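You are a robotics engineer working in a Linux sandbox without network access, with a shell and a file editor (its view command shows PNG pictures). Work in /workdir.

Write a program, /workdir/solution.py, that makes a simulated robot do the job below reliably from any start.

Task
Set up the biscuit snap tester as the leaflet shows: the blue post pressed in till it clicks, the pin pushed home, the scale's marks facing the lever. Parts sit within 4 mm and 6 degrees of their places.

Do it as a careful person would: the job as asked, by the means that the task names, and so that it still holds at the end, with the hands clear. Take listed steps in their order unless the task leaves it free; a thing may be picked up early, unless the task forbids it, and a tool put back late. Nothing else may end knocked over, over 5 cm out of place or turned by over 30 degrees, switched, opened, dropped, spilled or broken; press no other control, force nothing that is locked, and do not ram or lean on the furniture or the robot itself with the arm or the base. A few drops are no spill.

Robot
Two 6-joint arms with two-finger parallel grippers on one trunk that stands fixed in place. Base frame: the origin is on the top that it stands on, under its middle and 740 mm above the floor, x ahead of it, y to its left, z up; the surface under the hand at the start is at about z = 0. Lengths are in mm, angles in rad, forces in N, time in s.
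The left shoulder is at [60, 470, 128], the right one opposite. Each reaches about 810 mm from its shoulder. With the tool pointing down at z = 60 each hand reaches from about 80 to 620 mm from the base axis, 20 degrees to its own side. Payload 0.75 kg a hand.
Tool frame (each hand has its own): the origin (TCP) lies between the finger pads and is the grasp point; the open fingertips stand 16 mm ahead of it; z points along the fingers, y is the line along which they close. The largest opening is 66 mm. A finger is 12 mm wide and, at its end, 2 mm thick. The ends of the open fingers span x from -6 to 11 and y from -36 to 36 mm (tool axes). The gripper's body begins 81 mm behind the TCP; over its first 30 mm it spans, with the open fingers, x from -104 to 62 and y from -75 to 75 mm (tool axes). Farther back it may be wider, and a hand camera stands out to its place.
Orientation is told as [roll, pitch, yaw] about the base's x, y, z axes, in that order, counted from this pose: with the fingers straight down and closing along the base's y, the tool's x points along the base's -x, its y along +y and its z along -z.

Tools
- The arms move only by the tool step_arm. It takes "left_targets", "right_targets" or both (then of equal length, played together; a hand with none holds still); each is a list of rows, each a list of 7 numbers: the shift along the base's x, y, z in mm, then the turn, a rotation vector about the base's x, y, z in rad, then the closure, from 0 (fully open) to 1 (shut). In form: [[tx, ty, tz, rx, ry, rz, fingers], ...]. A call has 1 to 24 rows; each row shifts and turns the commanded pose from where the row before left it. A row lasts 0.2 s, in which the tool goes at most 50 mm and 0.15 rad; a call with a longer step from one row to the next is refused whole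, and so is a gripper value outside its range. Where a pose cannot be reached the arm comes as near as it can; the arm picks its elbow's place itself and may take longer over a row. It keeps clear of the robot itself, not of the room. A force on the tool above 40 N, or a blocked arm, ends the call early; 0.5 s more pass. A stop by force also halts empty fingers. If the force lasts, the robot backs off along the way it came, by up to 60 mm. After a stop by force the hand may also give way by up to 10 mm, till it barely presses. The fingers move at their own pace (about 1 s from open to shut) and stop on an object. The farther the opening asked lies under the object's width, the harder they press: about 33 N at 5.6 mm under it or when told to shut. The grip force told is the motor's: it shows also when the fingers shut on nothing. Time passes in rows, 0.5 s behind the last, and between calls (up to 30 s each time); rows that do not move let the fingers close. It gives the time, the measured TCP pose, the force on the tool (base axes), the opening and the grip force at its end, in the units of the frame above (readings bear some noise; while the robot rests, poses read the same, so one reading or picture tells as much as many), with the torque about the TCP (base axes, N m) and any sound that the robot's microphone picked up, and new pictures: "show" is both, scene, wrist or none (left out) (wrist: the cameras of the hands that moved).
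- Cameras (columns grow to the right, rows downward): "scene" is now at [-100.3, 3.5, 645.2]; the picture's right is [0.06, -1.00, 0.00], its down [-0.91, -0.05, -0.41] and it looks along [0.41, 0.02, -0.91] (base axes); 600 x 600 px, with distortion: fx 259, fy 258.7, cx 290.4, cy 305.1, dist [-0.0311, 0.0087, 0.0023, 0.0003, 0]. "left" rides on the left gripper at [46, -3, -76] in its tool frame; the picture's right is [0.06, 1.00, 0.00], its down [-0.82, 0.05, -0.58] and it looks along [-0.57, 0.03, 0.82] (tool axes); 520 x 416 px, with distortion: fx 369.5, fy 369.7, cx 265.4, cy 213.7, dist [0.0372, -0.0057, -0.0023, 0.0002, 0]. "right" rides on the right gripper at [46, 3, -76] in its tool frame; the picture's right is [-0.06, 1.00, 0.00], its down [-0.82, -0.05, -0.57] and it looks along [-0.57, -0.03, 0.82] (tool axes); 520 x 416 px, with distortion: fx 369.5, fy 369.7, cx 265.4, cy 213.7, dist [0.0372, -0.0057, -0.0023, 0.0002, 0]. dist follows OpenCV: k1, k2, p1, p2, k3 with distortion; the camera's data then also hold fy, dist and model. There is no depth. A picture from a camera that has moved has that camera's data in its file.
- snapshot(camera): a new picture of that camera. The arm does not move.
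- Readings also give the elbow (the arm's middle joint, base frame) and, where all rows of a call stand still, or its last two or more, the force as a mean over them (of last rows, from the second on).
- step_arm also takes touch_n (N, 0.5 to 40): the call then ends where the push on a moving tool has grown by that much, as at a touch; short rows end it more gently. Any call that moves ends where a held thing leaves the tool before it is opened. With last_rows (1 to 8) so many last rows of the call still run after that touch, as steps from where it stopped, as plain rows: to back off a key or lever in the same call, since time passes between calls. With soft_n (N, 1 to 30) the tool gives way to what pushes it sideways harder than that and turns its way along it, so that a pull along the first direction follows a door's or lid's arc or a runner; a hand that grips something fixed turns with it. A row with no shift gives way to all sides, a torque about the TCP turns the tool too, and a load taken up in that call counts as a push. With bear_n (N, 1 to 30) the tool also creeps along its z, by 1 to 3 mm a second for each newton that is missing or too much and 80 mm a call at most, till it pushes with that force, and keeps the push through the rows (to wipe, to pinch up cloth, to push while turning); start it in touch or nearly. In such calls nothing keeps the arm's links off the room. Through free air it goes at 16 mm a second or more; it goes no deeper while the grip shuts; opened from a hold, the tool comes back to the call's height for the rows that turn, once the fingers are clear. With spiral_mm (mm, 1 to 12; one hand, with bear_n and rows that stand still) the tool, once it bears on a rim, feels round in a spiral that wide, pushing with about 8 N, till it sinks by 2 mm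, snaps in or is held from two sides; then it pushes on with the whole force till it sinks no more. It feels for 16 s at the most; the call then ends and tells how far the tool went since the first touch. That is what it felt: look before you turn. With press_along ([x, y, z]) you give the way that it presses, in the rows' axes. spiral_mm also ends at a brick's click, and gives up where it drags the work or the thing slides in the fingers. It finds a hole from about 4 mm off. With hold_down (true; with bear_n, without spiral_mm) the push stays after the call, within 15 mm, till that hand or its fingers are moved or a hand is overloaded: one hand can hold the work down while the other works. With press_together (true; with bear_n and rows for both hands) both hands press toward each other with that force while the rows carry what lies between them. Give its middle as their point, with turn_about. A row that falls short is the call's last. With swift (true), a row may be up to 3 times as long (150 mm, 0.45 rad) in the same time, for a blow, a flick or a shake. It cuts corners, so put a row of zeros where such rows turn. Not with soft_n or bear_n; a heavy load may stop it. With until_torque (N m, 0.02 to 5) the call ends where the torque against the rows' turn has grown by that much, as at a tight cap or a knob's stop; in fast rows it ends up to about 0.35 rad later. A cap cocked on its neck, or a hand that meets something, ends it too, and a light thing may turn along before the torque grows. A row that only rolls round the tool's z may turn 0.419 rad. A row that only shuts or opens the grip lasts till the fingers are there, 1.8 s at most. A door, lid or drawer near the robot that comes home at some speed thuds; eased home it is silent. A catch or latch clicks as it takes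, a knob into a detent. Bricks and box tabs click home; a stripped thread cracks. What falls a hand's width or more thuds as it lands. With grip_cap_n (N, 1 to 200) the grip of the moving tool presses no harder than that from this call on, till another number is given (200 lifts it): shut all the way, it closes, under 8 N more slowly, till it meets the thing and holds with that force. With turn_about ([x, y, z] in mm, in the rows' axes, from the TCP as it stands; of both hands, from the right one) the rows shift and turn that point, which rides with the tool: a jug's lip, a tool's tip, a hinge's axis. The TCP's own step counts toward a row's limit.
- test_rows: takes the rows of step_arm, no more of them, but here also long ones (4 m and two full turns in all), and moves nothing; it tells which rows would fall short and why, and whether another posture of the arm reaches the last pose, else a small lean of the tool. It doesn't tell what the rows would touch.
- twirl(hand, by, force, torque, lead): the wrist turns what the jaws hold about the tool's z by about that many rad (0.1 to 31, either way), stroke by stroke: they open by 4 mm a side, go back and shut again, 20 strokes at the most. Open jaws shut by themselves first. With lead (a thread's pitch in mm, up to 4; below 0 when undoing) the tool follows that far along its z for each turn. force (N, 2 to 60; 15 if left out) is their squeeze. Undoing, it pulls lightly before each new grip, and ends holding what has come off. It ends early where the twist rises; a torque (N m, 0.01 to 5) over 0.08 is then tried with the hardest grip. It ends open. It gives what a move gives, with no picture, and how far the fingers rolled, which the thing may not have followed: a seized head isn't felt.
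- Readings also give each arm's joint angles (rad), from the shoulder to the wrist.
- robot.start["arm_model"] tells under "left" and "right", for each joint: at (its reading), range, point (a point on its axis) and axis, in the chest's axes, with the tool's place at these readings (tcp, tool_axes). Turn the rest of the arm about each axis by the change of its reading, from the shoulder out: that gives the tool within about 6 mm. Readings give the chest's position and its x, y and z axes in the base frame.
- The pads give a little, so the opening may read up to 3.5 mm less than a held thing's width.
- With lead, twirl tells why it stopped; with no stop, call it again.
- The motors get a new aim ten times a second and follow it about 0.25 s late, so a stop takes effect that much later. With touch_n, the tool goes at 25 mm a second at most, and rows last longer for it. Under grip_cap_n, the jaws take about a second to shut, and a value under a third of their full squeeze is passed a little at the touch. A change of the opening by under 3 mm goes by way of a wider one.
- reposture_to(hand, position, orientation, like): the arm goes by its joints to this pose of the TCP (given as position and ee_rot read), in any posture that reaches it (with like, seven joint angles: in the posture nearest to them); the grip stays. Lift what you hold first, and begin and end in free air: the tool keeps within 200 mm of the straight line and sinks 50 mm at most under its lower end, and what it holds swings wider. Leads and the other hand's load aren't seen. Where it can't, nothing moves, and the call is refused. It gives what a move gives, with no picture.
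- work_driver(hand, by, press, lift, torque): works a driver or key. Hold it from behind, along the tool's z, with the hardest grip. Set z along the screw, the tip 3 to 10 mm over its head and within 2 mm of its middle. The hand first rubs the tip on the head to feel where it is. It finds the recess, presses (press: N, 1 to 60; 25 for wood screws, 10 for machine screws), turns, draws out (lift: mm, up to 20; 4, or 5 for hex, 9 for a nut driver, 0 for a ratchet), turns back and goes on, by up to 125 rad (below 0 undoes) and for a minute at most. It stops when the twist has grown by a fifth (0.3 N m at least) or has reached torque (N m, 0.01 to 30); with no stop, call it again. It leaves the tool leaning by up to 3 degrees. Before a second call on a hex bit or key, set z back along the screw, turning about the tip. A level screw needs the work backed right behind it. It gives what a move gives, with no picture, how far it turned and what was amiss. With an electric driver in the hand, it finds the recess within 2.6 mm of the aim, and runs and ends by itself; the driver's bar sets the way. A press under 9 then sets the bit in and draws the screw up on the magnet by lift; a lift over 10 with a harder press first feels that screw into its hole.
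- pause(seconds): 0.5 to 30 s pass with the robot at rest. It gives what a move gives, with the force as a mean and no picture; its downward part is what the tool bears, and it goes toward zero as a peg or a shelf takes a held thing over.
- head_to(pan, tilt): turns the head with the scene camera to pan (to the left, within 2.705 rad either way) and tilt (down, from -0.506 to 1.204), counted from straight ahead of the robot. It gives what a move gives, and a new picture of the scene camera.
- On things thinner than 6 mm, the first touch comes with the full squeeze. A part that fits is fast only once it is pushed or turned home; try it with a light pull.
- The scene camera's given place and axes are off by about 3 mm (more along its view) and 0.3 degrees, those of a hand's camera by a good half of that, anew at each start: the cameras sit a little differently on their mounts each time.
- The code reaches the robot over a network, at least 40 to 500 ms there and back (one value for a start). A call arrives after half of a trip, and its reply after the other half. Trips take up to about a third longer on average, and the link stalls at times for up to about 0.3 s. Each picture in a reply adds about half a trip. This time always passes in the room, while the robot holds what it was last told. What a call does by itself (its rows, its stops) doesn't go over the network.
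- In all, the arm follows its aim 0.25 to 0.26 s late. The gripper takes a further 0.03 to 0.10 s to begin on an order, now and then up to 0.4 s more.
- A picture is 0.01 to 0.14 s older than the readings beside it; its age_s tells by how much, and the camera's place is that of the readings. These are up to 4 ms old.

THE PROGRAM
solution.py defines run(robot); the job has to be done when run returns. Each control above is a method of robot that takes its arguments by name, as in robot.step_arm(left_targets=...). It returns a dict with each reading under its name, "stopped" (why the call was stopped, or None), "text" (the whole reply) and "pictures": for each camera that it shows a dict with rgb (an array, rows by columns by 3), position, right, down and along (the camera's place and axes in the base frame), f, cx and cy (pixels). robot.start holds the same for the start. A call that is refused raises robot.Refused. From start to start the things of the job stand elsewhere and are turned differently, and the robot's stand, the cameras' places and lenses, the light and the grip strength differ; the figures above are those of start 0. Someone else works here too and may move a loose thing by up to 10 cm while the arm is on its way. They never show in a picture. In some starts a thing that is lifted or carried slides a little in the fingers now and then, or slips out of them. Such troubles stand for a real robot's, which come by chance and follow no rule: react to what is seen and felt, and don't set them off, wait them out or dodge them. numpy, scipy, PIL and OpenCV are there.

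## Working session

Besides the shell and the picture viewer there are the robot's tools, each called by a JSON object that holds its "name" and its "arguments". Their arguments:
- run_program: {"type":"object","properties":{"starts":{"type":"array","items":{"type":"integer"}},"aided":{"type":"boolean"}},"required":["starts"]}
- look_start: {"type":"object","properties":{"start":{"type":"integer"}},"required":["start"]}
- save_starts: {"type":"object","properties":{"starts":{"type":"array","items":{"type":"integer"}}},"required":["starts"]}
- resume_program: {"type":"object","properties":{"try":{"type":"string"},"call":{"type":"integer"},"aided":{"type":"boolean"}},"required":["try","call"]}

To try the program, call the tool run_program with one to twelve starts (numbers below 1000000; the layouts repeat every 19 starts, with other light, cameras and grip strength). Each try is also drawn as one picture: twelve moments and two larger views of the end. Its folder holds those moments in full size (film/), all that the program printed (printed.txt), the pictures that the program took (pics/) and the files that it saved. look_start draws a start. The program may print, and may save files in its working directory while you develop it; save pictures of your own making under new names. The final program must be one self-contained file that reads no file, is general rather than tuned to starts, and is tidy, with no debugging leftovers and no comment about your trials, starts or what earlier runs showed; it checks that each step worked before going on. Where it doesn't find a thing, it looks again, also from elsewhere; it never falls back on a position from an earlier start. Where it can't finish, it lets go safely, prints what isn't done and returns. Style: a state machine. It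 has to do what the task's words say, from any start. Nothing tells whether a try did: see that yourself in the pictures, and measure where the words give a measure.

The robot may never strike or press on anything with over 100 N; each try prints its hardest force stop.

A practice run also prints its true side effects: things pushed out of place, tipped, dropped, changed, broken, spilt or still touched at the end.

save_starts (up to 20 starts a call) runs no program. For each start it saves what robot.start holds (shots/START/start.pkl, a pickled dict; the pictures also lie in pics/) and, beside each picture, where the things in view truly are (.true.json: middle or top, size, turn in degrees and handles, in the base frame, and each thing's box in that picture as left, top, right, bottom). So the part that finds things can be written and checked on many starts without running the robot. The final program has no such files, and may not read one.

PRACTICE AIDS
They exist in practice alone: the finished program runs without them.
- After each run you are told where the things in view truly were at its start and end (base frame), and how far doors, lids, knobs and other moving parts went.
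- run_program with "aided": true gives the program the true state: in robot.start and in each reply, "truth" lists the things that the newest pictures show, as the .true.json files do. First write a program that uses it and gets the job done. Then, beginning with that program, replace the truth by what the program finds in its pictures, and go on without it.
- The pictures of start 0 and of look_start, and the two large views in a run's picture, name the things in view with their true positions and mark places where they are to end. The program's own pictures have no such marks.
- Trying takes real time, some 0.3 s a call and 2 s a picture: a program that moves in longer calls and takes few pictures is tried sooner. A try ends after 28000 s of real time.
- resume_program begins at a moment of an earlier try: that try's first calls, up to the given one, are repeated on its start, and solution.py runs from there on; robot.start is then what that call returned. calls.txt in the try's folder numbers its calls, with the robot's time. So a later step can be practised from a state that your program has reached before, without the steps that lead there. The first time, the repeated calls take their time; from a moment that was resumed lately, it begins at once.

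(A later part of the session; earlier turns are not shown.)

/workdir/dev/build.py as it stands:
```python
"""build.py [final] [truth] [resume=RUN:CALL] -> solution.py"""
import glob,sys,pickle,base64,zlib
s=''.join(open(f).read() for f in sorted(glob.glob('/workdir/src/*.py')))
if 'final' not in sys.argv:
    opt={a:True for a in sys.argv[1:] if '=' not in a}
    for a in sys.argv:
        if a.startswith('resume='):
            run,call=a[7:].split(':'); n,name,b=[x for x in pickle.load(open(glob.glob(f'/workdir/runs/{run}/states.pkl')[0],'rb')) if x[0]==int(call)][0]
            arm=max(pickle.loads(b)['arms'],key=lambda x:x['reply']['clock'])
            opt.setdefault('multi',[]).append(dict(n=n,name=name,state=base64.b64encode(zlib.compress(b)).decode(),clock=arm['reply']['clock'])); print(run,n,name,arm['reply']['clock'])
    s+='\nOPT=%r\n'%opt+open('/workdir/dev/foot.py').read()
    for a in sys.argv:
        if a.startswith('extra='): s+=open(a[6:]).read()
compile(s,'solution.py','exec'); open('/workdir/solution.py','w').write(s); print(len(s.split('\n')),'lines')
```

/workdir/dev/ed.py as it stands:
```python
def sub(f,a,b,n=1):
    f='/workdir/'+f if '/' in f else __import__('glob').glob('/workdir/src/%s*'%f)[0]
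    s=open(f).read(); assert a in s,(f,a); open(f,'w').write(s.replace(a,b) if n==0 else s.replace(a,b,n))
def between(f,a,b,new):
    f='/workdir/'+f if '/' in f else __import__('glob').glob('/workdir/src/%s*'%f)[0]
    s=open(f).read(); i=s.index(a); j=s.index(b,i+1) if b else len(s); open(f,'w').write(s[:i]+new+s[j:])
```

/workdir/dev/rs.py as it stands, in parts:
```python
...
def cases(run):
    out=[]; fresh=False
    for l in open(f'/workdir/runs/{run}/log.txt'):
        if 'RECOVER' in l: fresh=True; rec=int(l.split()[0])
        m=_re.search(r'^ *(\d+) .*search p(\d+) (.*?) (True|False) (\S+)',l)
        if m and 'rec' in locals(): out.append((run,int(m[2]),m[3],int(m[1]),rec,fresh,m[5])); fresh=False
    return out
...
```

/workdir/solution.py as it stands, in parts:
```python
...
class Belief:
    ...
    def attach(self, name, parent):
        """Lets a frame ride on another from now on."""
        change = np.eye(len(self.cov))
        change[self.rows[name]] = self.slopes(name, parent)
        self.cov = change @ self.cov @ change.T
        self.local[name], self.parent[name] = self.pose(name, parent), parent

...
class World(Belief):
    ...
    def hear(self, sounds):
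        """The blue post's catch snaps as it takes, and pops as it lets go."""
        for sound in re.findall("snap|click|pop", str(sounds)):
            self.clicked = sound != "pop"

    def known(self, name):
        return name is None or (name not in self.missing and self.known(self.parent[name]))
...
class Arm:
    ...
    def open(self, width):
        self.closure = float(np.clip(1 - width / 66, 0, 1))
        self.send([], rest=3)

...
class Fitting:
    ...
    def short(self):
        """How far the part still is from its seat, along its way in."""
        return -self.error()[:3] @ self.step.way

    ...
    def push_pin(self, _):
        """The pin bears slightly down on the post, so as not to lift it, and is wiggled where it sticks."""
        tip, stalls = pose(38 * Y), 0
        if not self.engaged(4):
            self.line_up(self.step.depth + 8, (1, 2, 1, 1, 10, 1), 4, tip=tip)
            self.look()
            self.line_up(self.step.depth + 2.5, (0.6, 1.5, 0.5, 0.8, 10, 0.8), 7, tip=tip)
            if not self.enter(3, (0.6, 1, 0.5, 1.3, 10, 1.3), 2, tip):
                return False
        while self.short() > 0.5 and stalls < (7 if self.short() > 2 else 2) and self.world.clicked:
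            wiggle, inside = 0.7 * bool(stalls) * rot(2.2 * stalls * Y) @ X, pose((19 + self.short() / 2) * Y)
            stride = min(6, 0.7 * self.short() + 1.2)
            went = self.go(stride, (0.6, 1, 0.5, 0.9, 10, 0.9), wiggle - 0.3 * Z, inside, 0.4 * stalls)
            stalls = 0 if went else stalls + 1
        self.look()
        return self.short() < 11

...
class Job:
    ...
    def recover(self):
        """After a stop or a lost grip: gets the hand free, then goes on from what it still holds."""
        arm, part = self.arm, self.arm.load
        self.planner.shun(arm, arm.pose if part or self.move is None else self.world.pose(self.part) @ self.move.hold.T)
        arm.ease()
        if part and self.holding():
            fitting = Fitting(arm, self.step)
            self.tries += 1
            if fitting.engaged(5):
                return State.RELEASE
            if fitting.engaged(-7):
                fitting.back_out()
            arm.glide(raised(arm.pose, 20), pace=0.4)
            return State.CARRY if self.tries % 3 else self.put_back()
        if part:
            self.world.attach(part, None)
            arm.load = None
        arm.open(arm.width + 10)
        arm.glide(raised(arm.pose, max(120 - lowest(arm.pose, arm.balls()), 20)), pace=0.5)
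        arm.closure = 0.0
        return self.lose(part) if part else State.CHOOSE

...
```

```bash
cd /workdir; cat > /tmp/e23.py <<'E'
import sys; sys.path.insert(0,'/workdir/dev')
from ed import *
sub('78','while self.short() > 0.5 and stalls < (7','while self.short() > -1 and stalls < (7')
E
python3 /tmp/e23.py; sed -n '1,3p;390,394p' runs/039_start153/calls.txt | cut -c1-260; grep -c . runs/039_start153/calls.txt; grep -i "pop\|snap" runs/039_start151/calls.txt | cut -c1-200; ls runs/039_start151
export OMP_NUM_THREADS=1 OPENBLAS_NUM_THREADS=1; python3 dev/build.py truth && timeout 200 python3 dev/fake.py 7 | tail -2; python3 dev/build.py final; python3 -m pyflakes solution.py 2>&1 | head; python3 - <<'E'
import re,ast
s=open('/workdir/solution.py').read()
names=[n.name for n in ast.walk(ast.parse(s)) if isinstance(n,(ast.FunctionDef,ast.ClassDef))]+re.findall(r'\b[A-Z_]{3,}\b',s)
print([n for n in set(names) if len(re.findall(r'\b%s\b'%n,s,re.I))<2])
print([ (len(m[1]), m[2][:90]) for m in re.finditer(r'(\n+)((?:def |class |@|# ---).*)',s) if len(m[1])!=3 and not s[:m.start()].split('\n')[-1].startswith(('@','# ---'))])
print(re.findall(r'.*(?:open\(|print\(|truth|debug).*',s)); print(repr(s[-60:]))
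E
```

```text
1 3.0 s step_arm
2 3.8 s reposture_to
3 7.8 s step_arm
390 887.4 s step_arm
391 889.0 s step_arm
392 891.5 s step_arm
393 892.4 s step_arm
394 894.6 s step_arm
489
calls.txt
dev.pkl
film
film.png
log.txt
printed.txt
solution.py
states.pkl
2432 lines
The tester is set up.
calls 479 pics 95 sim 881.8000000000451 cpu 33 real 33
2295 lines
python3.13: No module named pyflakes
['INTER_LINEAR', '__gt__', 'MORPH_ELLIPSE', 'BORDER_CONSTANT', 'BORDER_REPLICATE']
[(4, '@dataclass'), (1, '# ---------------------------------------------------------------- seating a part'), (2, '# ---------------------------------------------------------------- the state machine')]
['    def open(self, width):', '            arm.open(opening)', '        arm.open(min(self.opening(arm.pose), self.move.hold.width + 14))', '        arm.open(arm.width + 10)', '                arm.open(arm.width + 10)', '        print("Not done: " + ", ".join(left) if left else "The tester is set up.")']
'    return State.END\n\n\ndef run(robot):\n    Job(robot).run()\n'
```

```bash
cd /workdir; cat > /tmp/e24.py <<'E'
import sys,glob; sys.path.insert(0,'/workdir/dev')
from ed import *
sub('45','''            self.clicked = sound != "pop"
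''','''            self.clicked = sound != "pop"
            print("The blue post has clicked in." if self.clicked else "The blue post has come loose.")
''')
sub('80','''        if part:
            self.world.attach(part, None)
''','''        if part:
            print(f"Lost from the fingers: {part}. Looking for it.")
            self.world.attach(part, None)
''')
F=sorted(glob.glob('/workdir/src/*.py'))
for f in F:
    s=open(f).read().strip('\n'); open(f,'w').write(s+('\n' if f==F[-1] else '\n\n\n'))
E
python3 /tmp/e24.py; grep -n "take(robot.start)\|hear" src/*.py dev/foot.py | cut -c1-140; awk 'length>120' src/*.py
export OMP_NUM_THREADS=1 OPENBLAS_NUM_THREADS=1; python3 dev/build.py truth && timeout 200 python3 dev/fake.py 7 | tail -3; python3 dev/build.py final; cp solution.py /tmp/final_040.py; rm -rf /tmp/src_040; cp -r src /tmp/src_040
```

```text
src/45_world.py:15:    def hear(self, sounds):
src/50_arm.py:47:        self.take(robot.start)
src/50_arm.py:67:        self.world.hear(reply.get("heard"))
2436 lines
The blue post has clicked in.
The tester is set up.
calls 479 pics 95 sim 881.8000000000451 cpu 38 real 37
2299 lines
```

{"name": "run_program", "arguments": {"starts": [161,162,163,164,166,167,168,172,175,176,178,184]}}

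```text
start 161: the program ran to its end; ended at 1254 s after 505 calls; force stops 0; side effects: none; picture: runs/040_start161/film.png
truly, at the start (base frame, mm): tester base middle [403.0, 21.0, 10.0], turned -92.0 degrees; guide post middle [344.0, 378.0, 43.0], turned -75.0 degrees; biscuit support middle [194.0, 18.0, 23.0], turned 64.0 degrees; biscuit support middle [519.0, 430.0, 23.0], turned 78.0 degrees; crumb cup middle [437.0, 347.0, 14.0], turned 166.0 degrees; scale plate middle [373.0, 265.0, 50.0], turned 2.0 degrees; finger biscuit middle [220.0, 384.0, 19.0], turned -73.0 degrees; lever arm middle [424.0, -304.0, 37.0], turned -87.0 degrees; pivot pin middle [356.0, -238.0, 34.0], turned -87.0 degrees; weight carrier middle [174.0, -178.0, 30.0], turned -9.0 degrees; large weight middle [239.0, -52.0, 6.0], turned -78.0 degrees; medium weight middle [180.0, 81.0, 6.0], turned -83.0 degrees; small weight middle [145.0, -29.0, 5.0], turned -75.0 degrees; pivot post middle [288.0, 216.0, 44.0], turned 70.0 degrees; lever holder middle [389.0, -302.0, 20.0], turned -87.0 degrees; leaflet middle [611.0, 77.0, 133.0], turned -90.0 degrees
truly, at the end (base frame, mm): tester base middle [403.0, 21.0, 10.0], turned -92.0 degrees; guide post middle [400.0, -47.0, 51.0], turned -92.0 degrees; biscuit support middle [372.0, 22.0, 31.0], turned -92.0 degrees; crumb cup middle [403.0, 21.0, 22.0], turned 88.0 degrees; scale plate middle [443.0, -98.0, 58.0], turned -92.0 degrees; finger biscuit middle [403.0, 22.0, 53.0], turned 88.0 degrees; lever arm middle [403.0, 32.0, 74.0], turned -92.0 degrees; pivot pin middle [401.0, 136.0, 81.0], turned -91.0 degrees; weight carrier middle [398.0, -97.0, 105.0], turned -69.0 degrees; large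 weight middle [398.0, -98.0, 97.0], turned 119.0 degrees; medium weight middle [398.0, -98.0, 109.0], turned -114.0 degrees; small weight middle [398.0, -98.0, 120.0], turned 29.0 degrees; pivot post middle [407.0, 136.0, 52.0], turned 88.0 degrees; biscuit rest middle [220.0, 384.0, 7.0], turned -73.0 degrees; lever holder middle [389.0, -302.0, 20.0], turned -87.0 degrees
The blue post has clicked in.
The tester is set up.

start 162: the program ran to its end; ended at 1392 s after 546 calls; force stops 0; side effects: none; picture: runs/040_start162/film.png
truly, at the start (base frame, mm): tester base middle [104.0, 242.0, 10.0], turned -161.0 degrees; guide post middle [369.0, 408.0, 43.0], turned -103.0 degrees; biscuit support middle [526.0, 414.0, 23.0], turned -58.0 degrees; biscuit support middle [383.0, 201.0, 23.0], turned 51.0 degrees; crumb cup middle [438.0, 581.0, 14.0], turned -4.0 degrees; scale plate middle [539.0, 510.0, 50.0], turned 164.0 degrees; finger biscuit middle [315.0, 482.0, 19.0], turned -78.0 degrees; lever arm middle [390.0, -189.0, 37.0], turned -95.0 degrees; pivot pin middle [330.0, -115.0, 34.0], turned -95.0 degrees; weight carrier middle [488.0, -195.0, 30.0], turned -130.0 degrees; large weight middle [212.0, 40.0, 6.0], turned -167.0 degrees; medium weight middle [195.0, -335.0, 6.0], turned -88.0 degrees; small weight middle [98.0, -97.0, 5.0], turned -159.0 degrees; pivot post middle [402.0, 108.0, 44.0], turned -131.0 degrees; biscuit rest middle [315.0, 482.0, 7.0], turned -78.0 degrees; lever holder middle [355.0, -183.0, 20.0], turned -95.0 degrees
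truly, at the end (base frame, mm): tester base middle [104.0, 242.0, 10.0], turned -161.0 degrees; guide post middle [39.0, 220.0, 51.0], turned 19.0 degrees; biscuit support middle [114.0, 213.0, 31.0], turned 19.0 degrees; biscuit support middle [94.0, 272.0, 31.0], turned 19.0 degrees; crumb cup middle [104.0, 242.0, 22.0], turned 19.0 degrees; scale plate middle [7.0, 162.0, 58.0], turned -161.0 degrees; finger biscuit middle [103.0, 243.0, 53.0], turned -161.0 degrees; lever arm middle [115.0, 246.0, 74.0], turned -161.0 degrees; pivot pin middle [211.0, 284.0, 81.0], turned -161.0 degrees; weight carrier middle [-8.0, 205.0, 105.0], turned -137.0 degrees; large weight middle [-9.0, 205.0, 97.0], turned -9.0 degrees; medium weight middle [-8.0, 205.0, 109.0], turned 51.0 degrees; small weight middle [-8.0, 204.0, 120.0], turned -161.0 degrees; pivot post middle [213.0, 279.0, 52.0], turned 19.0 degrees; biscuit rest middle [315.0, 482.0, 7.0], turned -78.0 degrees; lever holder middle [355.0, -182.0, 20.0], turned -95.0 degrees
The blue post has clicked in.
The tester is set up.

start 163: the program ran to its end; ended at 1278 s after 479 calls; force stops 0; side effects: none; picture: runs/040_start163/film.png
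truly, at the start (base frame, mm): tester base middle [250.0, -30.0, 10.0], turned 180.0 degrees; guide post middle [337.0, 297.0, 43.0], turned -121.0 degrees; biscuit support middle [91.0, 97.0, 23.0], turned 3.0 degrees; biscuit support middle [525.0, 444.0, 23.0], turned 149.0 degrees; crumb cup middle [391.0, 467.0, 14.0], turned 12.0 degrees; scale plate middle [203.0, 300.0, 50.0], turned -80.0 degrees; finger biscuit middle [248.0, 424.0, 19.0], turned -91.0 degrees; lever arm middle [456.0, -324.0, 37.0], turned -92.0 degrees; pivot pin middle [393.0, -253.0, 34.0], turned -92.0 degrees; weight carrier middle [227.0, -228.0, 30.0], turned -8.0 degrees; large weight middle [51.0, -148.0, 6.0], turned 110.0 degrees; medium weight middle [325.0, -175.0, 6.0], turned 150.0 degrees; small weight middle [247.0, 116.0, 5.0], turned -126.0 degrees; pivot post middle [328.0, 196.0, 44.0], turned 11.0 degrees; lever holder middle [421.0, -319.0, 20.0], turned -92.0 degrees; biscuit rest middle [248.0, 424.0, 7.0], turned -91.0 degrees
truly, at the end (base frame, mm): tester base middle [250.0, -30.0, 10.0], turned 180.0 degrees; guide post middle [182.0, -30.0, 51.0], turned 0.0 degrees; biscuit support middle [250.0, 1.0, 31.0], turned 0.0 degrees; biscuit support middle [250.0, -61.0, 31.0], turned -180.0 degrees; crumb cup middle [250.0, -30.0, 22.0], turned 0.0 degrees; scale plate middle [132.0, -74.0, 58.0], turned 180.0 degrees; finger biscuit middle [250.0, -30.0, 53.0], turned 0.0 degrees; lever arm middle [262.0, -30.0, 74.0], turned 180.0 degrees; pivot pin middle [365.0, -25.0, 81.0], turned 180.0 degrees; weight carrier middle [132.0, -30.0, 105.0], turned -157.0 degrees; large weight middle [133.0, -30.0, 97.0], turned 176.0 degrees; medium weight middle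 [132.0, -30.0, 109.0], turned -59.0 degrees; small weight middle [132.0, -30.0, 120.0], turned -128.0 degrees; pivot post middle [365.0, -31.0, 52.0], turned 0.0 degrees; biscuit rest middle [248.0, 424.0, 7.0], turned -91.0 degrees; lever holder middle [421.0, -319.0, 20.0], turned -92.0 degrees
The blue post has clicked in.
The tester is set up.

start 164: the program ran to its end; ended at 1208 s after 475 calls; force stops 0; side effects: none; picture: runs/040_start164/film.png
truly, at the start (base frame, mm): tester base middle [178.0, -11.0, 10.0], turned 93.0 degrees; guide post middle [375.0, 320.0, 43.0], turned -112.0 degrees; biscuit support middle [348.0, 261.0, 23.0], turned 119.0 degrees; biscuit support middle [206.0, 249.0, 23.0], turned -8.0 degrees; crumb cup middle [99.0, 304.0, 14.0], turned -173.0 degrees; scale plate middle [400.0, 500.0, 50.0], turned 123.0 degrees; finger biscuit middle [351.0, 386.0, 19.0], turned -89.0 degrees; lever arm middle [306.0, -353.0, 37.0], turned -80.0 degrees; pivot pin middle [230.0, -296.0, 34.0], turned -80.0 degrees; weight carrier middle [196.0, -385.0, 28.0], turned 51.0 degrees; large weight middle [319.0, 2.0, 6.0], turned 145.0 degrees; medium weight middle [292.0, -127.0, 6.0], turned -101.0 degrees; small weight middle [353.0, -121.0, 5.0], turned -136.0 degrees; pivot post middle [215.0, 331.0, 44.0], turned 45.0 degrees; leaflet middle [570.0, -42.0, 133.0], turned -87.0 degrees; lever holder middle [271.0, -356.0, 20.0], turned -80.0 degrees
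truly, at the end (base frame, mm): tester base middle [178.0, -11.0, 10.0], turned 93.0 degrees; guide post middle [175.0, 57.0, 51.0], turned -87.0 degrees; biscuit support middle [147.0, -13.0, 30.0], turned 92.0 degrees; biscuit support middle [209.0, -10.0, 31.0], turned 92.0 degrees; crumb cup middle [178.0, -11.0, 22.0], turned -88.0 degrees; scale plate middle [129.0, 105.0, 58.0], turned 92.0 degrees; finger biscuit middle [178.0, -13.0, 53.0], turned -88.0 degrees; lever arm middle [178.0, -23.0, 74.0], turned 92.0 degrees; pivot pin middle [189.0, -126.0, 81.0], turned 93.0 degrees; weight carrier middle [172.0, 107.0, 105.0], turned 22.0 degrees; large weight middle [173.0, 107.0, 97.0], turned -29.0 degrees; medium weight middle [172.0, 107.0, 109.0], turned 134.0 degrees; small weight middle [172.0, 107.0, 120.0], turned -76.0 degrees; pivot post middle [183.0, -126.0, 52.0], turned 93.0 degrees; lever holder middle [271.0, -356.0, 20.0], turned -80.0 degrees; biscuit rest middle [351.0, 386.0, 7.0], turned -89.0 degrees
The blue post has clicked in.
The tester is set up.

start 166: the program ran to its end; ended at 1352 s after 520 calls; force stops 0; side effects: none; picture: runs/040_start166/film.png
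truly, at the start (base frame, mm): tester base middle [363.0, 45.0, 10.0], turned 110.0 degrees; guide post middle [203.0, 175.0, 43.0], turned -71.0 degrees; biscuit support middle [287.0, 298.0, 23.0], turned 132.0 degrees; biscuit support middle [385.0, 253.0, 23.0], turned -65.0 degrees; crumb cup middle [220.0, 369.0, 14.0], turned -83.0 degrees; scale plate middle [74.0, 307.0, 50.0], turned -169.0 degrees; finger biscuit middle [448.0, 384.0, 19.0], turned -96.0 degrees; lever arm middle [382.0, -339.0, 37.0], turned -88.0 degrees; pivot pin middle [314.0, -272.0, 34.0], turned -88.0 degrees; weight carrier middle [230.0, -249.0, 30.0], turned -22.0 degrees; large weight middle [194.0, -21.0, 6.0], turned -53.0 degrees; medium weight middle [467.0, -290.0, 6.0], turned 68.0 degrees; small weight middle [106.0, 41.0, 5.0], turned 146.0 degrees; pivot post middle [457.0, 250.0, 44.0], turned 28.0 degrees; biscuit rest middle [448.0, 384.0, 7.0], turned -96.0 degrees; leaflet middle [594.0, 23.0, 133.0], turned -88.0 degrees
truly, at the end (base frame, mm): tester base middle [363.0, 45.0, 10.0], turned 110.0 degrees; guide post middle [340.0, 109.0, 51.0], turned -70.0 degrees; biscuit support middle [392.0, 55.0, 31.0], turned -69.0 degrees; biscuit support middle [334.0, 34.0, 31.0], turned -70.0 degrees; crumb cup middle [363.0, 45.0, 22.0], turned 110.0 degrees; scale plate middle [281.0, 140.0, 58.0], turned 110.0 degrees; finger biscuit middle [363.0, 45.0, 53.0], turned -70.0 degrees; lever arm middle [367.0, 34.0, 74.0], turned 110.0 degrees; pivot pin middle [408.0, -61.0, 81.0], turned 110.0 degrees; weight carrier middle [322.0, 156.0, 105.0], turned 164.0 degrees; large weight middle [322.0, 157.0, 97.0], turned -169.0 degrees; medium weight middle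 [321.0, 157.0, 109.0], turned 116.0 degrees; small weight middle [321.0, 157.0, 120.0], turned 70.0 degrees; pivot post middle [403.0, -63.0, 52.0], turned -69.0 degrees; lever holder middle [347.0, -336.0, 20.0], turned -88.0 degrees; biscuit rest middle [448.0, 384.0, 7.0], turned -96.0 degrees
The blue post has clicked in.
The tester is set up.

start 167: the program ran to its end; ended at 1130 s after 468 calls; force stops 0; side effects: none; picture: runs/040_start167/film.png
truly, at the start (base frame, mm): tester base middle [285.0, -48.0, 10.0], turned -91.0 degrees; guide post middle [323.0, 221.0, 43.0], turned -125.0 degrees; biscuit support middle [224.0, 172.0, 23.0], turned -124.0 degrees; biscuit support middle [208.0, 388.0, 23.0], turned 76.0 degrees; crumb cup middle [431.0, 212.0, 14.0], turned 58.0 degrees; scale plate middle [485.0, 363.0, 50.0], turned -148.0 degrees; finger biscuit middle [307.0, 357.0, 19.0], turned -100.0 degrees; lever arm middle [446.0, -383.0, 37.0], turned -99.0 degrees; pivot pin middle [392.0, -304.0, 34.0], turned -99.0 degrees; weight carrier middle [200.0, -466.0, 30.0], turned -44.0 degrees; large weight middle [129.0, -91.0, 6.0], turned 82.0 degrees; medium weight middle [404.0, -24.0, 6.0], turned -86.0 degrees; small weight middle [169.0, -194.0, 5.0], turned -143.0 degrees; pivot post middle [199.0, 453.0, 44.0], turned 9.0 degrees; biscuit rest middle [307.0, 357.0, 7.0], turned -100.0 degrees; leaflet middle [597.0, -15.0, 133.0], turned -91.0 degrees
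truly, at the end (base frame, mm): tester base middle [285.0, -48.0, 10.0], turned -91.0 degrees; guide post middle [285.0, -116.0, 51.0], turned -91.0 degrees; biscuit support middle [254.0, -47.0, 31.0], turned -91.0 degrees; biscuit support middle [317.0, -48.0, 31.0], turned -91.0 degrees; crumb cup middle [286.0, -48.0, 22.0], turned 89.0 degrees; scale plate middle [327.0, -167.0, 58.0], turned -91.0 degrees; finger biscuit middle [286.0, -48.0, 53.0], turned -91.0 degrees; lever arm middle [286.0, -36.0, 74.0], turned -91.0 degrees; pivot pin middle [282.0, 67.0, 81.0], turned -92.0 degrees; weight carrier middle [284.0, -167.0, 105.0], turned -124.0 degrees; large weight middle [284.0, -167.0, 97.0], turned 69.0 degrees; medium weight middle [283.0, -167.0, 109.0], turned -37.0 degrees; small weight middle [284.0, -167.0, 120.0], turned 140.0 degrees; pivot post middle [288.0, 67.0, 52.0], turned -91.0 degrees; biscuit rest middle [307.0, 357.0, 7.0], turned -100.0 degrees; lever holder middle [412.0, -374.0, 20.0], turned -99.0 degrees
The blue post has clicked in.
The tester is set up.

start 168: the program ran to its end; ended at 1129 s after 474 calls; force stops 0; side effects: none; picture: runs/040_start168/film.png
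truly, at the start (base frame, mm): tester base middle [264.0, 38.0, 10.0], turned -93.0 degrees; guide post middle [224.0, 252.0, 43.0], turned -63.0 degrees; biscuit support middle [417.0, 107.0, 23.0], turned 60.0 degrees; biscuit support middle [226.0, 355.0, 23.0], turned -150.0 degrees; crumb cup middle [42.0, 286.0, 14.0], turned 110.0 degrees; scale plate middle [362.0, 219.0, 50.0], turned 106.0 degrees; finger biscuit middle [436.0, 330.0, 19.0], turned -72.0 degrees; lever arm middle [423.0, -346.0, 37.0], turned -107.0 degrees; pivot pin middle [380.0, -261.0, 34.0], turned -107.0 degrees; weight carrier middle [326.0, -443.0, 28.0], turned 9.0 degrees; large weight middle [415.0, -95.0, 6.0], turned 171.0 degrees; medium weight middle [79.0, -202.0, 6.0], turned 4.0 degrees; small weight middle [233.0, -155.0, 5.0], turned 98.0 degrees; pivot post middle [414.0, 4.0, 44.0], turned 50.0 degrees; biscuit rest middle [436.0, 330.0, 7.0], turned -72.0 degrees; leaflet middle [596.0, 34.0, 133.0], turned -87.0 degrees
truly, at the end (base frame, mm): tester base middle [264.0, 38.0, 10.0], turned -93.0 degrees; guide post middle [261.0, -30.0, 51.0], turned -93.0 degrees; biscuit support middle [233.0, 40.0, 31.0], turned -93.0 degrees; crumb cup middle [264.0, 38.0, 22.0], turned -93.0 degrees; scale plate middle [303.0, -82.0, 58.0], turned -93.0 degrees; finger biscuit middle [265.0, 38.0, 53.0], turned 87.0 degrees; lever arm middle [264.0, 49.0, 74.0], turned -93.0 degrees; pivot pin middle [265.0, 153.0, 81.0], turned -92.0 degrees; weight carrier middle [257.0, -81.0, 105.0], turned -104.0 degrees; large weight middle [257.0, -80.0, 97.0], turned -56.0 degrees; medium weight middle [257.0, -81.0, 109.0], turned 107.0 degrees; small weight middle [257.0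, -82.0, 120.0], turned 124.0 degrees; pivot post middle [270.0, 153.0, 52.0], turned 87.0 degrees; lever holder middle [391.0, -332.0, 20.0], turned -107.0 degrees; biscuit rest middle [436.0, 330.0, 7.0], turned -72.0 degrees
The blue post has clicked in.
The tester is set up.

start 172: the program ran to its end; ended at 1043 s after 465 calls; force stops 0; side effects: none; picture: runs/040_start172/film.png
truly, at the start (base frame, mm): tester base middle [294.0, 111.0, 10.0], turned -144.0 degrees; guide post middle [373.0, 427.0, 43.0], turned -85.0 degrees; biscuit support middle [212.0, 560.0, 23.0], turned -114.0 degrees; biscuit support middle [609.0, 464.0, 23.0], turned -92.0 degrees; crumb cup middle [216.0, 351.0, 14.0], turned 144.0 degrees; scale plate middle [461.0, 482.0, 50.0], turned -108.0 degrees; finger biscuit middle [366.0, 543.0, 19.0], turned -85.0 degrees; lever arm middle [441.0, -241.0, 37.0], turned -83.0 degrees; pivot pin middle [368.0, -181.0, 34.0], turned -83.0 degrees; weight carrier middle [341.0, -416.0, 30.0], turned -168.0 degrees; large weight middle [221.0, -99.0, 6.0], turned -57.0 degrees; medium weight middle [114.0, -120.0, 6.0], turned -8.0 degrees; small weight middle [126.0, -317.0, 5.0], turned -62.0 degrees; pivot post middle [404.0, 287.0, 44.0], turned 0.0 degrees; lever holder middle [406.0, -242.0, 20.0], turned -83.0 degrees; leaflet middle [604.0, 112.0, 133.0], turned -90.0 degrees
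truly, at the end (base frame, mm): tester base middle [294.0, 111.0, 10.0], turned -144.0 degrees; guide post middle [239.0, 70.0, 51.0], turned 36.0 degrees; biscuit support middle [275.0, 136.0, 31.0], turned 36.0 degrees; biscuit support middle [312.0, 86.0, 30.0], turned -144.0 degrees; crumb cup middle [294.0, 111.0, 22.0], turned -144.0 degrees; scale plate middle [224.0, 6.0, 58.0], turned -144.0 degrees; finger biscuit middle [292.0, 112.0, 53.0], turned -144.0 degrees; lever arm middle [303.0, 117.0, 74.0], turned -143.0 degrees; pivot pin middle [383.0, 183.0, 81.0], turned -144.0 degrees; weight carrier middle [199.0, 39.0, 105.0], turned 170.0 degrees; large weight middle [199.0, 40.0, 97.0], turned -12.0 degrees; medium weight middle [199.0, 39.0, 109.0], turned 124.0 degrees; small weight middle [199.0, 39.0, 120.0], turned 163.0 degrees; pivot post middle [386.0, 179.0, 52.0], turned -144.0 degrees; biscuit rest middle [366.0, 543.0, 7.0], turned -85.0 degrees; lever holder middle [406.0, -242.0, 20.0], turned -83.0 degrees
The blue post has clicked in.
The tester is set up.

start 175: the program ran to its end; ended at 1077 s after 487 calls; force stops 0; side effects: none; picture: runs/040_start175/film.png
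truly, at the start (base frame, mm): tester base middle [323.0, 7.0, 10.0], turned -103.0 degrees; guide post middle [329.0, 262.0, 43.0], turned -127.0 degrees; biscuit support middle [415.0, 285.0, 23.0], turned 172.0 degrees; biscuit support middle [77.0, 269.0, 23.0], turned -139.0 degrees; crumb cup middle [197.0, 318.0, 14.0], turned -134.0 degrees; scale plate middle [341.0, 321.0, 50.0], turned -139.0 degrees; finger biscuit middle [327.0, 451.0, 19.0], turned -77.0 degrees; lever arm middle [465.0, -352.0, 37.0], turned -115.0 degrees; pivot pin middle [434.0, -262.0, 34.0], turned -115.0 degrees; weight carrier middle [139.0, -253.0, 30.0], turned -10.0 degrees; large weight middle [166.0, -98.0, 6.0], turned -151.0 degrees; medium weight middle [215.0, -218.0, 6.0], turned -132.0 degrees; small weight middle [80.0, -93.0, 5.0], turned 60.0 degrees; pivot post middle [478.0, 326.0, 44.0], turned 81.0 degrees; leaflet middle [550.0, 21.0, 133.0], turned -95.0 degrees; biscuit rest middle [327.0, 451.0, 7.0], turned -77.0 degrees
truly, at the end (base frame, mm): tester base middle [323.0, 7.0, 10.0], turned -103.0 degrees; guide post middle [307.0, -60.0, 51.0], turned 77.0 degrees; biscuit support middle [292.0, 14.0, 30.0], turned 77.0 degrees; biscuit support middle [353.0, 0.0, 31.0], turned 77.0 degrees; crumb cup middle [323.0, 7.0, 22.0], turned 76.0 degrees; scale plate middle [338.0, -118.0, 58.0], turned -103.0 degrees; finger biscuit middle [323.0, 7.0, 53.0], turned -103.0 degrees; lever arm middle [325.0, 18.0, 74.0], turned -103.0 degrees; pivot pin middle [343.0, 120.0, 81.0], turned -103.0 degrees; weight carrier middle [295.0, -108.0, 105.0], turned -39.0 degrees; large weight middle [295.0, -108.0, 97.0], turned 87.0 degrees; medium weight middle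 [295.0, -109.0, 109.0], turned 48.0 degrees; small weight middle [295.0, -108.0, 120.0], turned -14.0 degrees; pivot post middle [349.0, 119.0, 52.0], turned -103.0 degrees; biscuit rest middle [327.0, 451.0, 7.0], turned -77.0 degrees; lever holder middle [434.0, -334.0, 20.0], turned -114.0 degrees
The blue post has clicked in.
The tester is set up.

start 176: the program ran to its end; ended at 1350 s after 547 calls; force stops 0; side effects: none; picture: runs/040_start176/film.png
truly, at the start (base frame, mm): tester base middle [256.0, -76.0, 10.0], turned 86.0 degrees; guide post middle [285.0, 291.0, 43.0], turned -73.0 degrees; biscuit support middle [262.0, 146.0, 23.0], turned 31.0 degrees; biscuit support middle [560.0, 203.0, 23.0], turned 16.0 degrees; crumb cup middle [419.0, 139.0, 14.0], turned -44.0 degrees; scale plate middle [592.0, 264.0, 50.0], turned 19.0 degrees; finger biscuit middle [309.0, 390.0, 19.0], turned -93.0 degrees; lever arm middle [347.0, -451.0, 37.0], turned -94.0 degrees; pivot pin middle [286.0, -379.0, 34.0], turned -94.0 degrees; weight carrier middle [232.0, -555.0, 28.0], turned -141.0 degrees; large weight middle [375.0, -183.0, 6.0], turned -87.0 degrees; medium weight middle [194.0, -465.0, 6.0], turned 175.0 degrees; small weight middle [403.0, -13.0, 5.0], turned 118.0 degrees; pivot post middle [236.0, 209.0, 44.0], turned 12.0 degrees; leaflet middle [602.0, -68.0, 133.0], turned -90.0 degrees; biscuit rest middle [309.0, 390.0, 7.0], turned -93.0 degrees
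truly, at the end (base frame, mm): tester base middle [256.0, -76.0, 10.0], turned 86.0 degrees; guide post middle [260.0, -8.0, 51.0], turned -93.0 degrees; biscuit support middle [226.0, -74.0, 31.0], turned 86.0 degrees; crumb cup middle [256.0, -76.0, 22.0], turned -94.0 degrees; scale plate middle [220.0, 44.0, 58.0], turned 87.0 degrees; finger biscuit middle [255.0, -77.0, 53.0], turned -94.0 degrees; lever arm middle [255.0, -88.0, 74.0], turned 87.0 degrees; pivot pin middle [255.0, -191.0, 81.0], turned 86.0 degrees; weight carrier middle [262.0, 41.0, 105.0], turned 91.0 degrees; large weight middle [263.0, 41.0, 97.0], turned 91.0 degrees; medium weight middle [286.0, -404.0, 33.0], turned -148.0 degrees; small weight middle [403.0, -13.0, 5.0], turned 118.0 degrees; pivot post middle [249.0, -191.0, 52.0], turned -94.0 degrees; lever holder middle [313.0, -446.0, 20.0], turned -94.0 degrees; biscuit rest middle [309.0, 390.0, 7.0], turned -93.0 degrees
The blue post has clicked in.
Lost from the fingers: medium. Looking for it.
Not done: medium, small

start 178: the program ran to its end; ended at 1388 s after 599 calls; force stops 0; side effects: none; picture: runs/040_start178/film.png
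truly, at the start (base frame, mm): tester base middle [287.0, 62.0, 10.0], turned 87.0 degrees; guide post middle [139.0, 182.0, 8.0], turned -124.0 degrees; biscuit support middle [392.0, 282.0, 23.0], turned -85.0 degrees; biscuit support middle [82.0, 247.0, 23.0], turned 161.0 degrees; crumb cup middle [331.0, 421.0, 14.0], turned -15.0 degrees; scale plate middle [429.0, 350.0, 50.0], turned -130.0 degrees; finger biscuit middle [266.0, 339.0, 19.0], turned -91.0 degrees; lever arm middle [309.0, -415.0, 37.0], turned -96.0 degrees; pivot pin middle [252.0, -340.0, 34.0], turned -96.0 degrees; weight carrier middle [76.0, -177.0, 30.0], turned -19.0 degrees; large weight middle [106.0, -329.0, 6.0], turned -160.0 degrees; medium weight middle [332.0, -207.0, 6.0], turned 144.0 degrees; small weight middle [403.0, -144.0, 5.0], turned 35.0 degrees; pivot post middle [210.0, 213.0, 13.0], turned 51.0 degrees; leaflet middle [552.0, -83.0, 133.0], turned -86.0 degrees; biscuit rest middle [266.0, 339.0, 7.0], turned -91.0 degrees
truly, at the end (base frame, mm): tester base middle [287.0, 62.0, 10.0], turned 87.0 degrees; guide post middle [290.0, 130.0, 51.0], turned 87.0 degrees; biscuit support middle [255.0, 64.0, 31.0], turned -93.0 degrees; biscuit support middle [317.0, 61.0, 31.0], turned 87.0 degrees; crumb cup middle [287.0, 62.0, 22.0], turned -93.0 degrees; scale plate middle [249.0, 183.0, 58.0], turned 87.0 degrees; finger biscuit middle [286.0, 62.0, 53.0], turned 87.0 degrees; lever arm middle [286.0, 50.0, 74.0], turned 87.0 degrees; pivot pin middle [286.0, -53.0, 81.0], turned 87.0 degrees; weight carrier middle [291.0, 180.0, 105.0], turned -85.0 degrees; large weight middle [291.0, 180.0, 97.0], turned -162.0 degrees; medium weight middle [291.0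, 180.0, 109.0], turned -115.0 degrees; small weight middle [291.0, 181.0, 120.0], turned -123.0 degrees; pivot post middle [280.0, -53.0, 52.0], turned 87.0 degrees; lever holder middle [275.0, -408.0, 20.0], turned -96.0 degrees; biscuit rest middle [266.0, 339.0, 7.0], turned -91.0 degrees
Lost from the fingers: support 1. Looking for it.
The blue post has clicked in.
Lost from the fingers: small. Looking for it.
The tester is set up.

start 184: the program ran to its end; ended at 1185 s after 493 calls; force stops 0; side effects: none; picture: runs/040_start184/film.png
truly, at the start (base frame, mm): tester base middle [314.0, -30.0, 10.0], turned -88.0 degrees; guide post middle [290.0, 183.0, 43.0], turned -67.0 degrees; biscuit support middle [439.0, 248.0, 23.0], turned -13.0 degrees; biscuit support middle [383.0, 228.0, 23.0], turned -55.0 degrees; crumb cup middle [21.0, 293.0, 14.0], turned 6.0 degrees; scale plate middle [439.0, -16.0, 50.0], turned -156.0 degrees; finger biscuit middle [395.0, 347.0, 19.0], turned -96.0 degrees; lever arm middle [288.0, -358.0, 37.0], turned -73.0 degrees; pivot pin middle [206.0, -311.0, 34.0], turned -73.0 degrees; weight carrier middle [199.0, -460.0, 28.0], turned 113.0 degrees; large weight middle [152.0, -89.0, 6.0], turned -47.0 degrees; medium weight middle [547.0, -224.0, 6.0], turned 125.0 degrees; small weight middle [167.0, -162.0, 5.0], turned 92.0 degrees; pivot post middle [220.0, 246.0, 44.0], turned 111.0 degrees; leaflet middle [605.0, 76.0, 133.0], turned -93.0 degrees; lever holder middle [254.0, -365.0, 20.0], turned -73.0 degrees
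truly, at the end (base frame, mm): tester base middle [314.0, -30.0, 10.0], turned -88.0 degrees; guide post middle [317.0, -98.0, 51.0], turned -88.0 degrees; biscuit support middle [283.0, -31.0, 31.0], turned 92.0 degrees; biscuit support middle [345.0, -29.0, 31.0], turned -87.0 degrees; crumb cup middle [314.0, -30.0, 22.0], turned -88.0 degrees; scale plate middle [363.0, -146.0, 58.0], turned -87.0 degrees; finger biscuit middle [314.0, -30.0, 53.0], turned -88.0 degrees; lever arm middle [314.0, -19.0, 74.0], turned -88.0 degrees; pivot pin middle [304.0, 84.0, 81.0], turned -88.0 degrees; weight carrier middle [319.0, -149.0, 105.0], turned -20.0 degrees; large weight middle [318.0, -149.0, 97.0], turned -155.0 degrees; medium weight middle [319.0, -150.0, 109.0], turned -141.0 degrees; small weight middle [319.0, -150.0, 120.0], turned 78.0 degrees; pivot post middle [310.0, 85.0, 52.0], turned 92.0 degrees; lever holder middle [254.0, -365.0, 20.0], turned -73.0 degrees; biscuit rest middle [395.0, 347.0, 7.0], turned -96.0 degrees
The blue post has clicked in.
The tester is set up.
```

```bash
cd /workdir; for d in runs/040*; do [ $d != runs/040_start176 ] && rm -rf $d/pics; done; ls runs/040_start176/pics/*.png | tail -40 | xargs -n1 basename | tr '\n' ' '; tail -90 runs/040_start176/calls.txt | awk '{printf "%s:%s:%s ", $1,$2,substr($4,1,4)}'
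```

```text
503_scene.png 504_scene.png 505_scene.png 507_right.png 509_right.png 511_right.png 513_right.png 515_right.png 518_right.png 520_right.png 522_right.png 524_right.png 528_left.png 530_left.png 533_left.png 535_left.png 537_left.png 539_left.png 542_scene.png 543_scene.png 544_scene.png 546_right.png 548_right.png 552_left.png 554_left.png 558_right.png 560_right.png 564_left.png 566_left.png 569_scene.png 570_scene.png 571_scene.png 573_right.png 575_right.png 579_left.png 581_left.png 585_right.png 587_right.png 591_left.png 593_left.png 458:1147.3:step 459:1150.3:step 460:1151.3:step 461:1154.7:step 462:1155.7:step 463:1158.4:step 464:1159.3:step 465:1163.9:step 466:1164.8:step 467:1170.7:step 468:1172.4:step 469:1173.3:step 470:1179.0:step 471:1179.9:step 472:1184.9:step 473:1185.8:step 474:1189.1:step 475:1190.1:step 476:1195.1:step 477:1196.0:repo 478:1198.8:step 479:1199.7:step 480:1202.4:step 481:1203.3:step 482:1206.9:step 483:1207.8:step 484:1211.8:step 485:1212.7:step 486:1215.7:step 487:1216.7:step 488:1222.0:step 489:1222.9:step 490:1228.5:step 491:1229.5:repo 492:1231.0:head 493:1233.9:head 494:1237.9:head 495:1242.3:step 496:1243.2:step 497:1247.2:step 498:1248.2:step 499:1252.0:step 500:1252.9:repo 501:1256.5:step 502:1257.4:step 503:1260.4:step 504:1261.3:step 505:1264.5:step 506:1265.4:repo 507:1267.8:step 508:1268.7:step 509:1272.1:step 510:1273.0:step 511:1276.9:step 512:1277.8:repo 513:1281.4:step 514:1282.3:step 515:1285.1:step 516:1286.0:step 517:1288.7:step 518:1289.7:repo 519:1291.2:head 520:1294.4:head 521:1297.7:head 522:1301.7:step 523:1302.6:step 524:1306.0:step 525:1307.0:step 526:1310.7:step 527:1311.6:repo 528:1315.2:step 529:1316.2:step 530:1319.1:step 531:1320.0:step 532:1322.9:step 533:1323.8:repo 534:1326.2:step 535:1327.1:step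 536:1330.2:step 537:1331.2:step 538:1334.9:step 539:1335.8:repo 540:1339.4:step 541:1340.3:step 542:1343.0:step 543:1344.0:step 544:1345.6:step 545:1348.0:step 546:1348.9:repo 547:1350.3:step 
```

View /workdir/runs/040_start176/film.png

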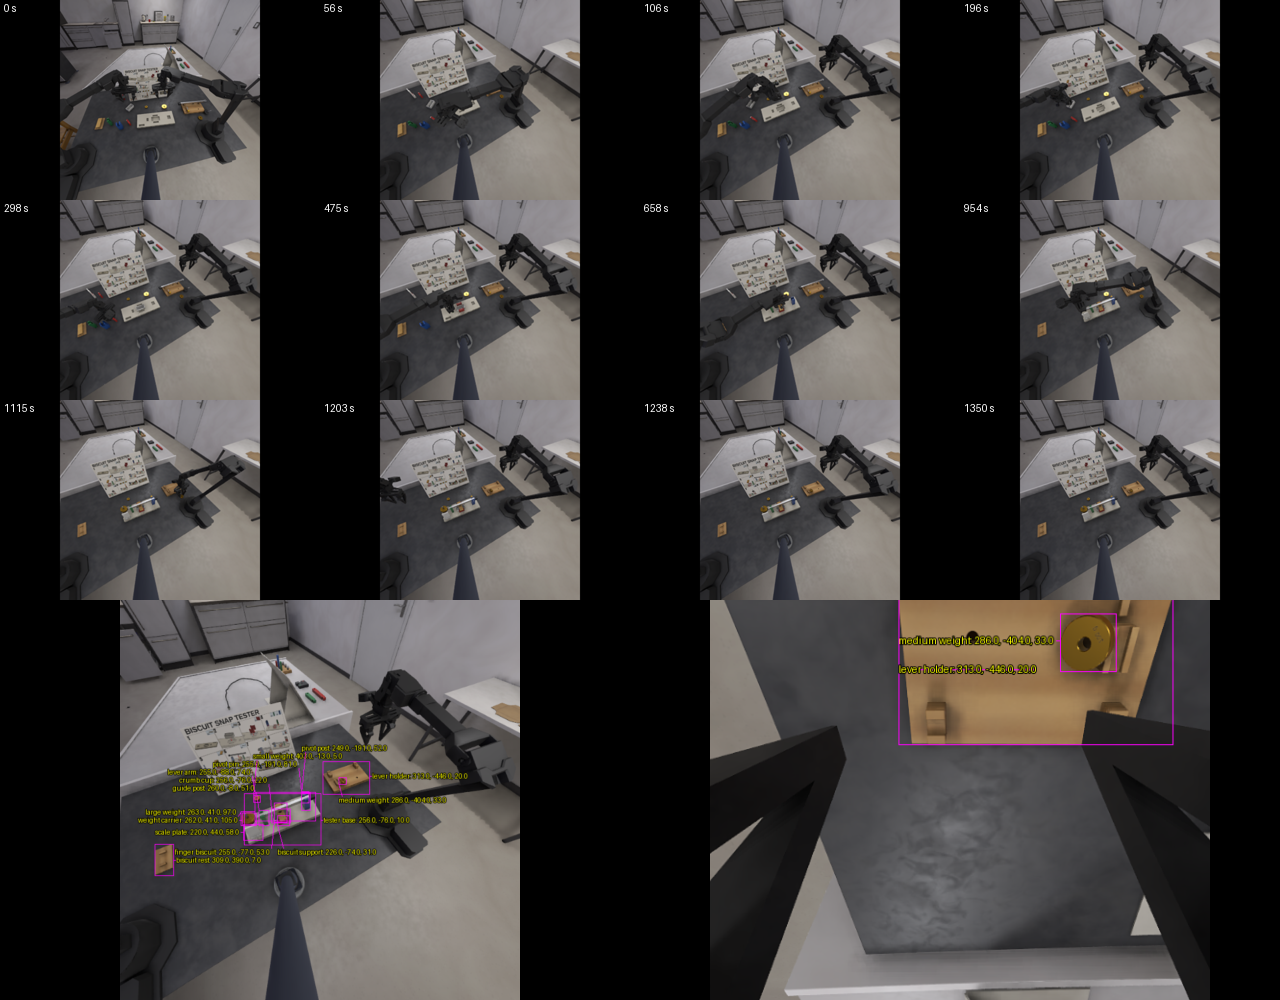

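```bash
cd /workdir/dev; export OMP_NUM_THREADS=1 OPENBLAS_NUM_THREADS=1; ls ../runs/040_start176/pics/*.png | tail -46 | head -7 | xargs -n1 basename | tr '\n' ' '; cat ../runs/040_start176/pics/507_right.json | tr -d ' \n' | cut -c1-400; echo; python3 - <<'E'
from rs import *
for d in sorted(glob.glob('/workdir/runs/0[23]*')):
    r=os.path.basename(d)
    if not os.path.exists(d+'/states.pkl') or r[:3] not in ('024','025','036','037','038','039'): continue
    print(*['%s:%d %s %s;'%(r,c[1],c[2],c[6]) for c in cases(r) if c[5] and float(c[6])<.68],end='')
E
cat sv.py | head -30
```

```text
442_right.png 444_right.png 474_right.png 483_right.png 488_right.png 500_right.png 503_scene.png {"position":[235.5,-299.4,273.8],"right":[-0.6573,0.7536,0.0009],"down":[0.7092,0.6182,0.339],"along":[0.255,0.2234,-0.9408],"f":369.5,"cx":265.4,"cy":213.7,"fy":369.7,"dist":[0.0372,-0.0057,-0.0023,0.0002,0],"model":"radial","age_s":0.036}

024_start76:110 pin 0.55;024_start77:65 biscuit 0.65;024_start79:95 scale 0.60;024_start81:23 cup 0.49;024_start82:18 support 1 0.00;024_start85:8 cup 0.67; 024_start85:84 pin 0.65; 024_start85:132 medium 0.59;024_start86:84 biscuit 0.00;025_start100:23 cup 0.34;025_start101:17 support 1 0.58; 025_start101:70 biscuit 0.49; 025_start101:104 pin 0.17;025_start102:68 biscuit 0.51; 025_start102:78 lever 0.62; 025_start102:109 scale 0.11;025_start103:61 pivot 0.63; 025_start103:86 lever 0.43; 025_start103:126 pin 0.10; 025_start103:140 scale 0.44; 025_start103:172 medium 0.14;025_start106:18 support 1 0.00; 025_start106:33 support 2 0.00;025_start107:29 support 2 0.65; 025_start107:43 guide 0.56; 025_start107:75 lever 0.67; 025_start107:102 scale 0.59; 025_start107:116 carrier 0.57;025_start110:9 cup 0.58; 025_start110:44 guide 0.00; 025_start110:112 scale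 0.00; 025_start110:159 small 0.03;025_start95:81 biscuit 0.55;025_start96:26 support 2 0.65; 025_start96:43 guide 0.51; 025_start96:54 pivot 0.61; 025_start96:109 scale 0.39; 025_start96:121 carrier 0.61; 025_start96:160 small 0.40;025_start97:49 pivot 0.57; 025_start97:93 scale 0.00; 025_start97:110 carrier 0.62;025_start98:120 large 0.06;025_start99:26 support 2 0.00; 025_start99:39 guide 0.53; 025_start99:58 pivot 0.37; 025_start99:83 lever 0.35;037_start134:46 lever 0.56;038_start138:61 pivot 0.00; 038_start138:83 lever 0.39;038_start139:69 lever 0.67;038_start140:74 lever 0.60;038_start142:8 cup 0.65; 038_start142:17 support 1 0.66; 038_start142:65 pivot 0.48; 038_start142:133 carrier 0.47;038_start143:89 lever 0.47;038_start144:47 pivot 0.54; 038_start144:106 carrier 0.66;038_start145:89 pin 0.61;038_start146:75 scale 0.53; 038_start146:116 guide 0.57; 038_start146:154 lever 0.64; 038_start146:187 scale 0.33; 038_start146:208 carrier 0.50;038_start147:42 guide 0.00;038_start148:40 guide 0.44; 038_start148:75 lever 0.52; 038_start148:89 pin 0.48; 038_start148:115 scale 0.58; 038_start148:125 carrier 0.60;038_start149:45 support 2 0.00; 038_start149:63 guide 0.56;"""sv.py RUN see# see# ... -> pics/m.png"""
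from lib import *
def load(run): return pickle.load(open(f'/workdir/runs/{run}/dev.pkl','rb'))
def getpic(D,no):
    p=dict(D['pics'][no]); p['rgb']=cv2.imdecode(p['rgb'],1)[...,::-1]; return p
def scr(s): return [(SHAPES[a] if isinstance(a,str) else fingers(a),b,c) for a,b,c in s['screens']]
if __name__=='__main__':
    ims=[];lab=[];sc=1.2;crop=None
    for a in sys.argv[1:]:
        if 'start' in a: D=load(a); continue
        if a[0]=='z': sc=float(a[1:]); crop=(620,500); continue
        if a[0]=='p': p=getpic(D,int(a[1:])); ims.append(draw(p["rgb"],[],sc=sc if sc<1.2 else 1.2,rot180=p['cam']!='scene')); lab.append(a); continue
        s=D['sees'][int(a)]; p=getpic(D,s['no']); pic=Picture(p); sh=SHAPES[kind_of(s['name'])]
        if s.get('riders'): sh=Shape(sh.colour,*sh.solids,*sh.hollows,*[b.moved(t,SHAPES[k].colour) for k,t in s['riders'] for b in SHAPES[k].solids+SHAPES[k].hollows])
        m=Match(pic,sh,s['T'],s['T'],spread(.001,.001),scr(s),(.7,))
        ims.append(draw(p['rgb'],[m],sc=sc,crop=crop,rot180=p['cam']!='scene')); lab.append('%s %s %.2f'%(a,s['name'],s['score']))
    sheet(ims,3 if len(ims)!=4 else 2,labels=lab)
```

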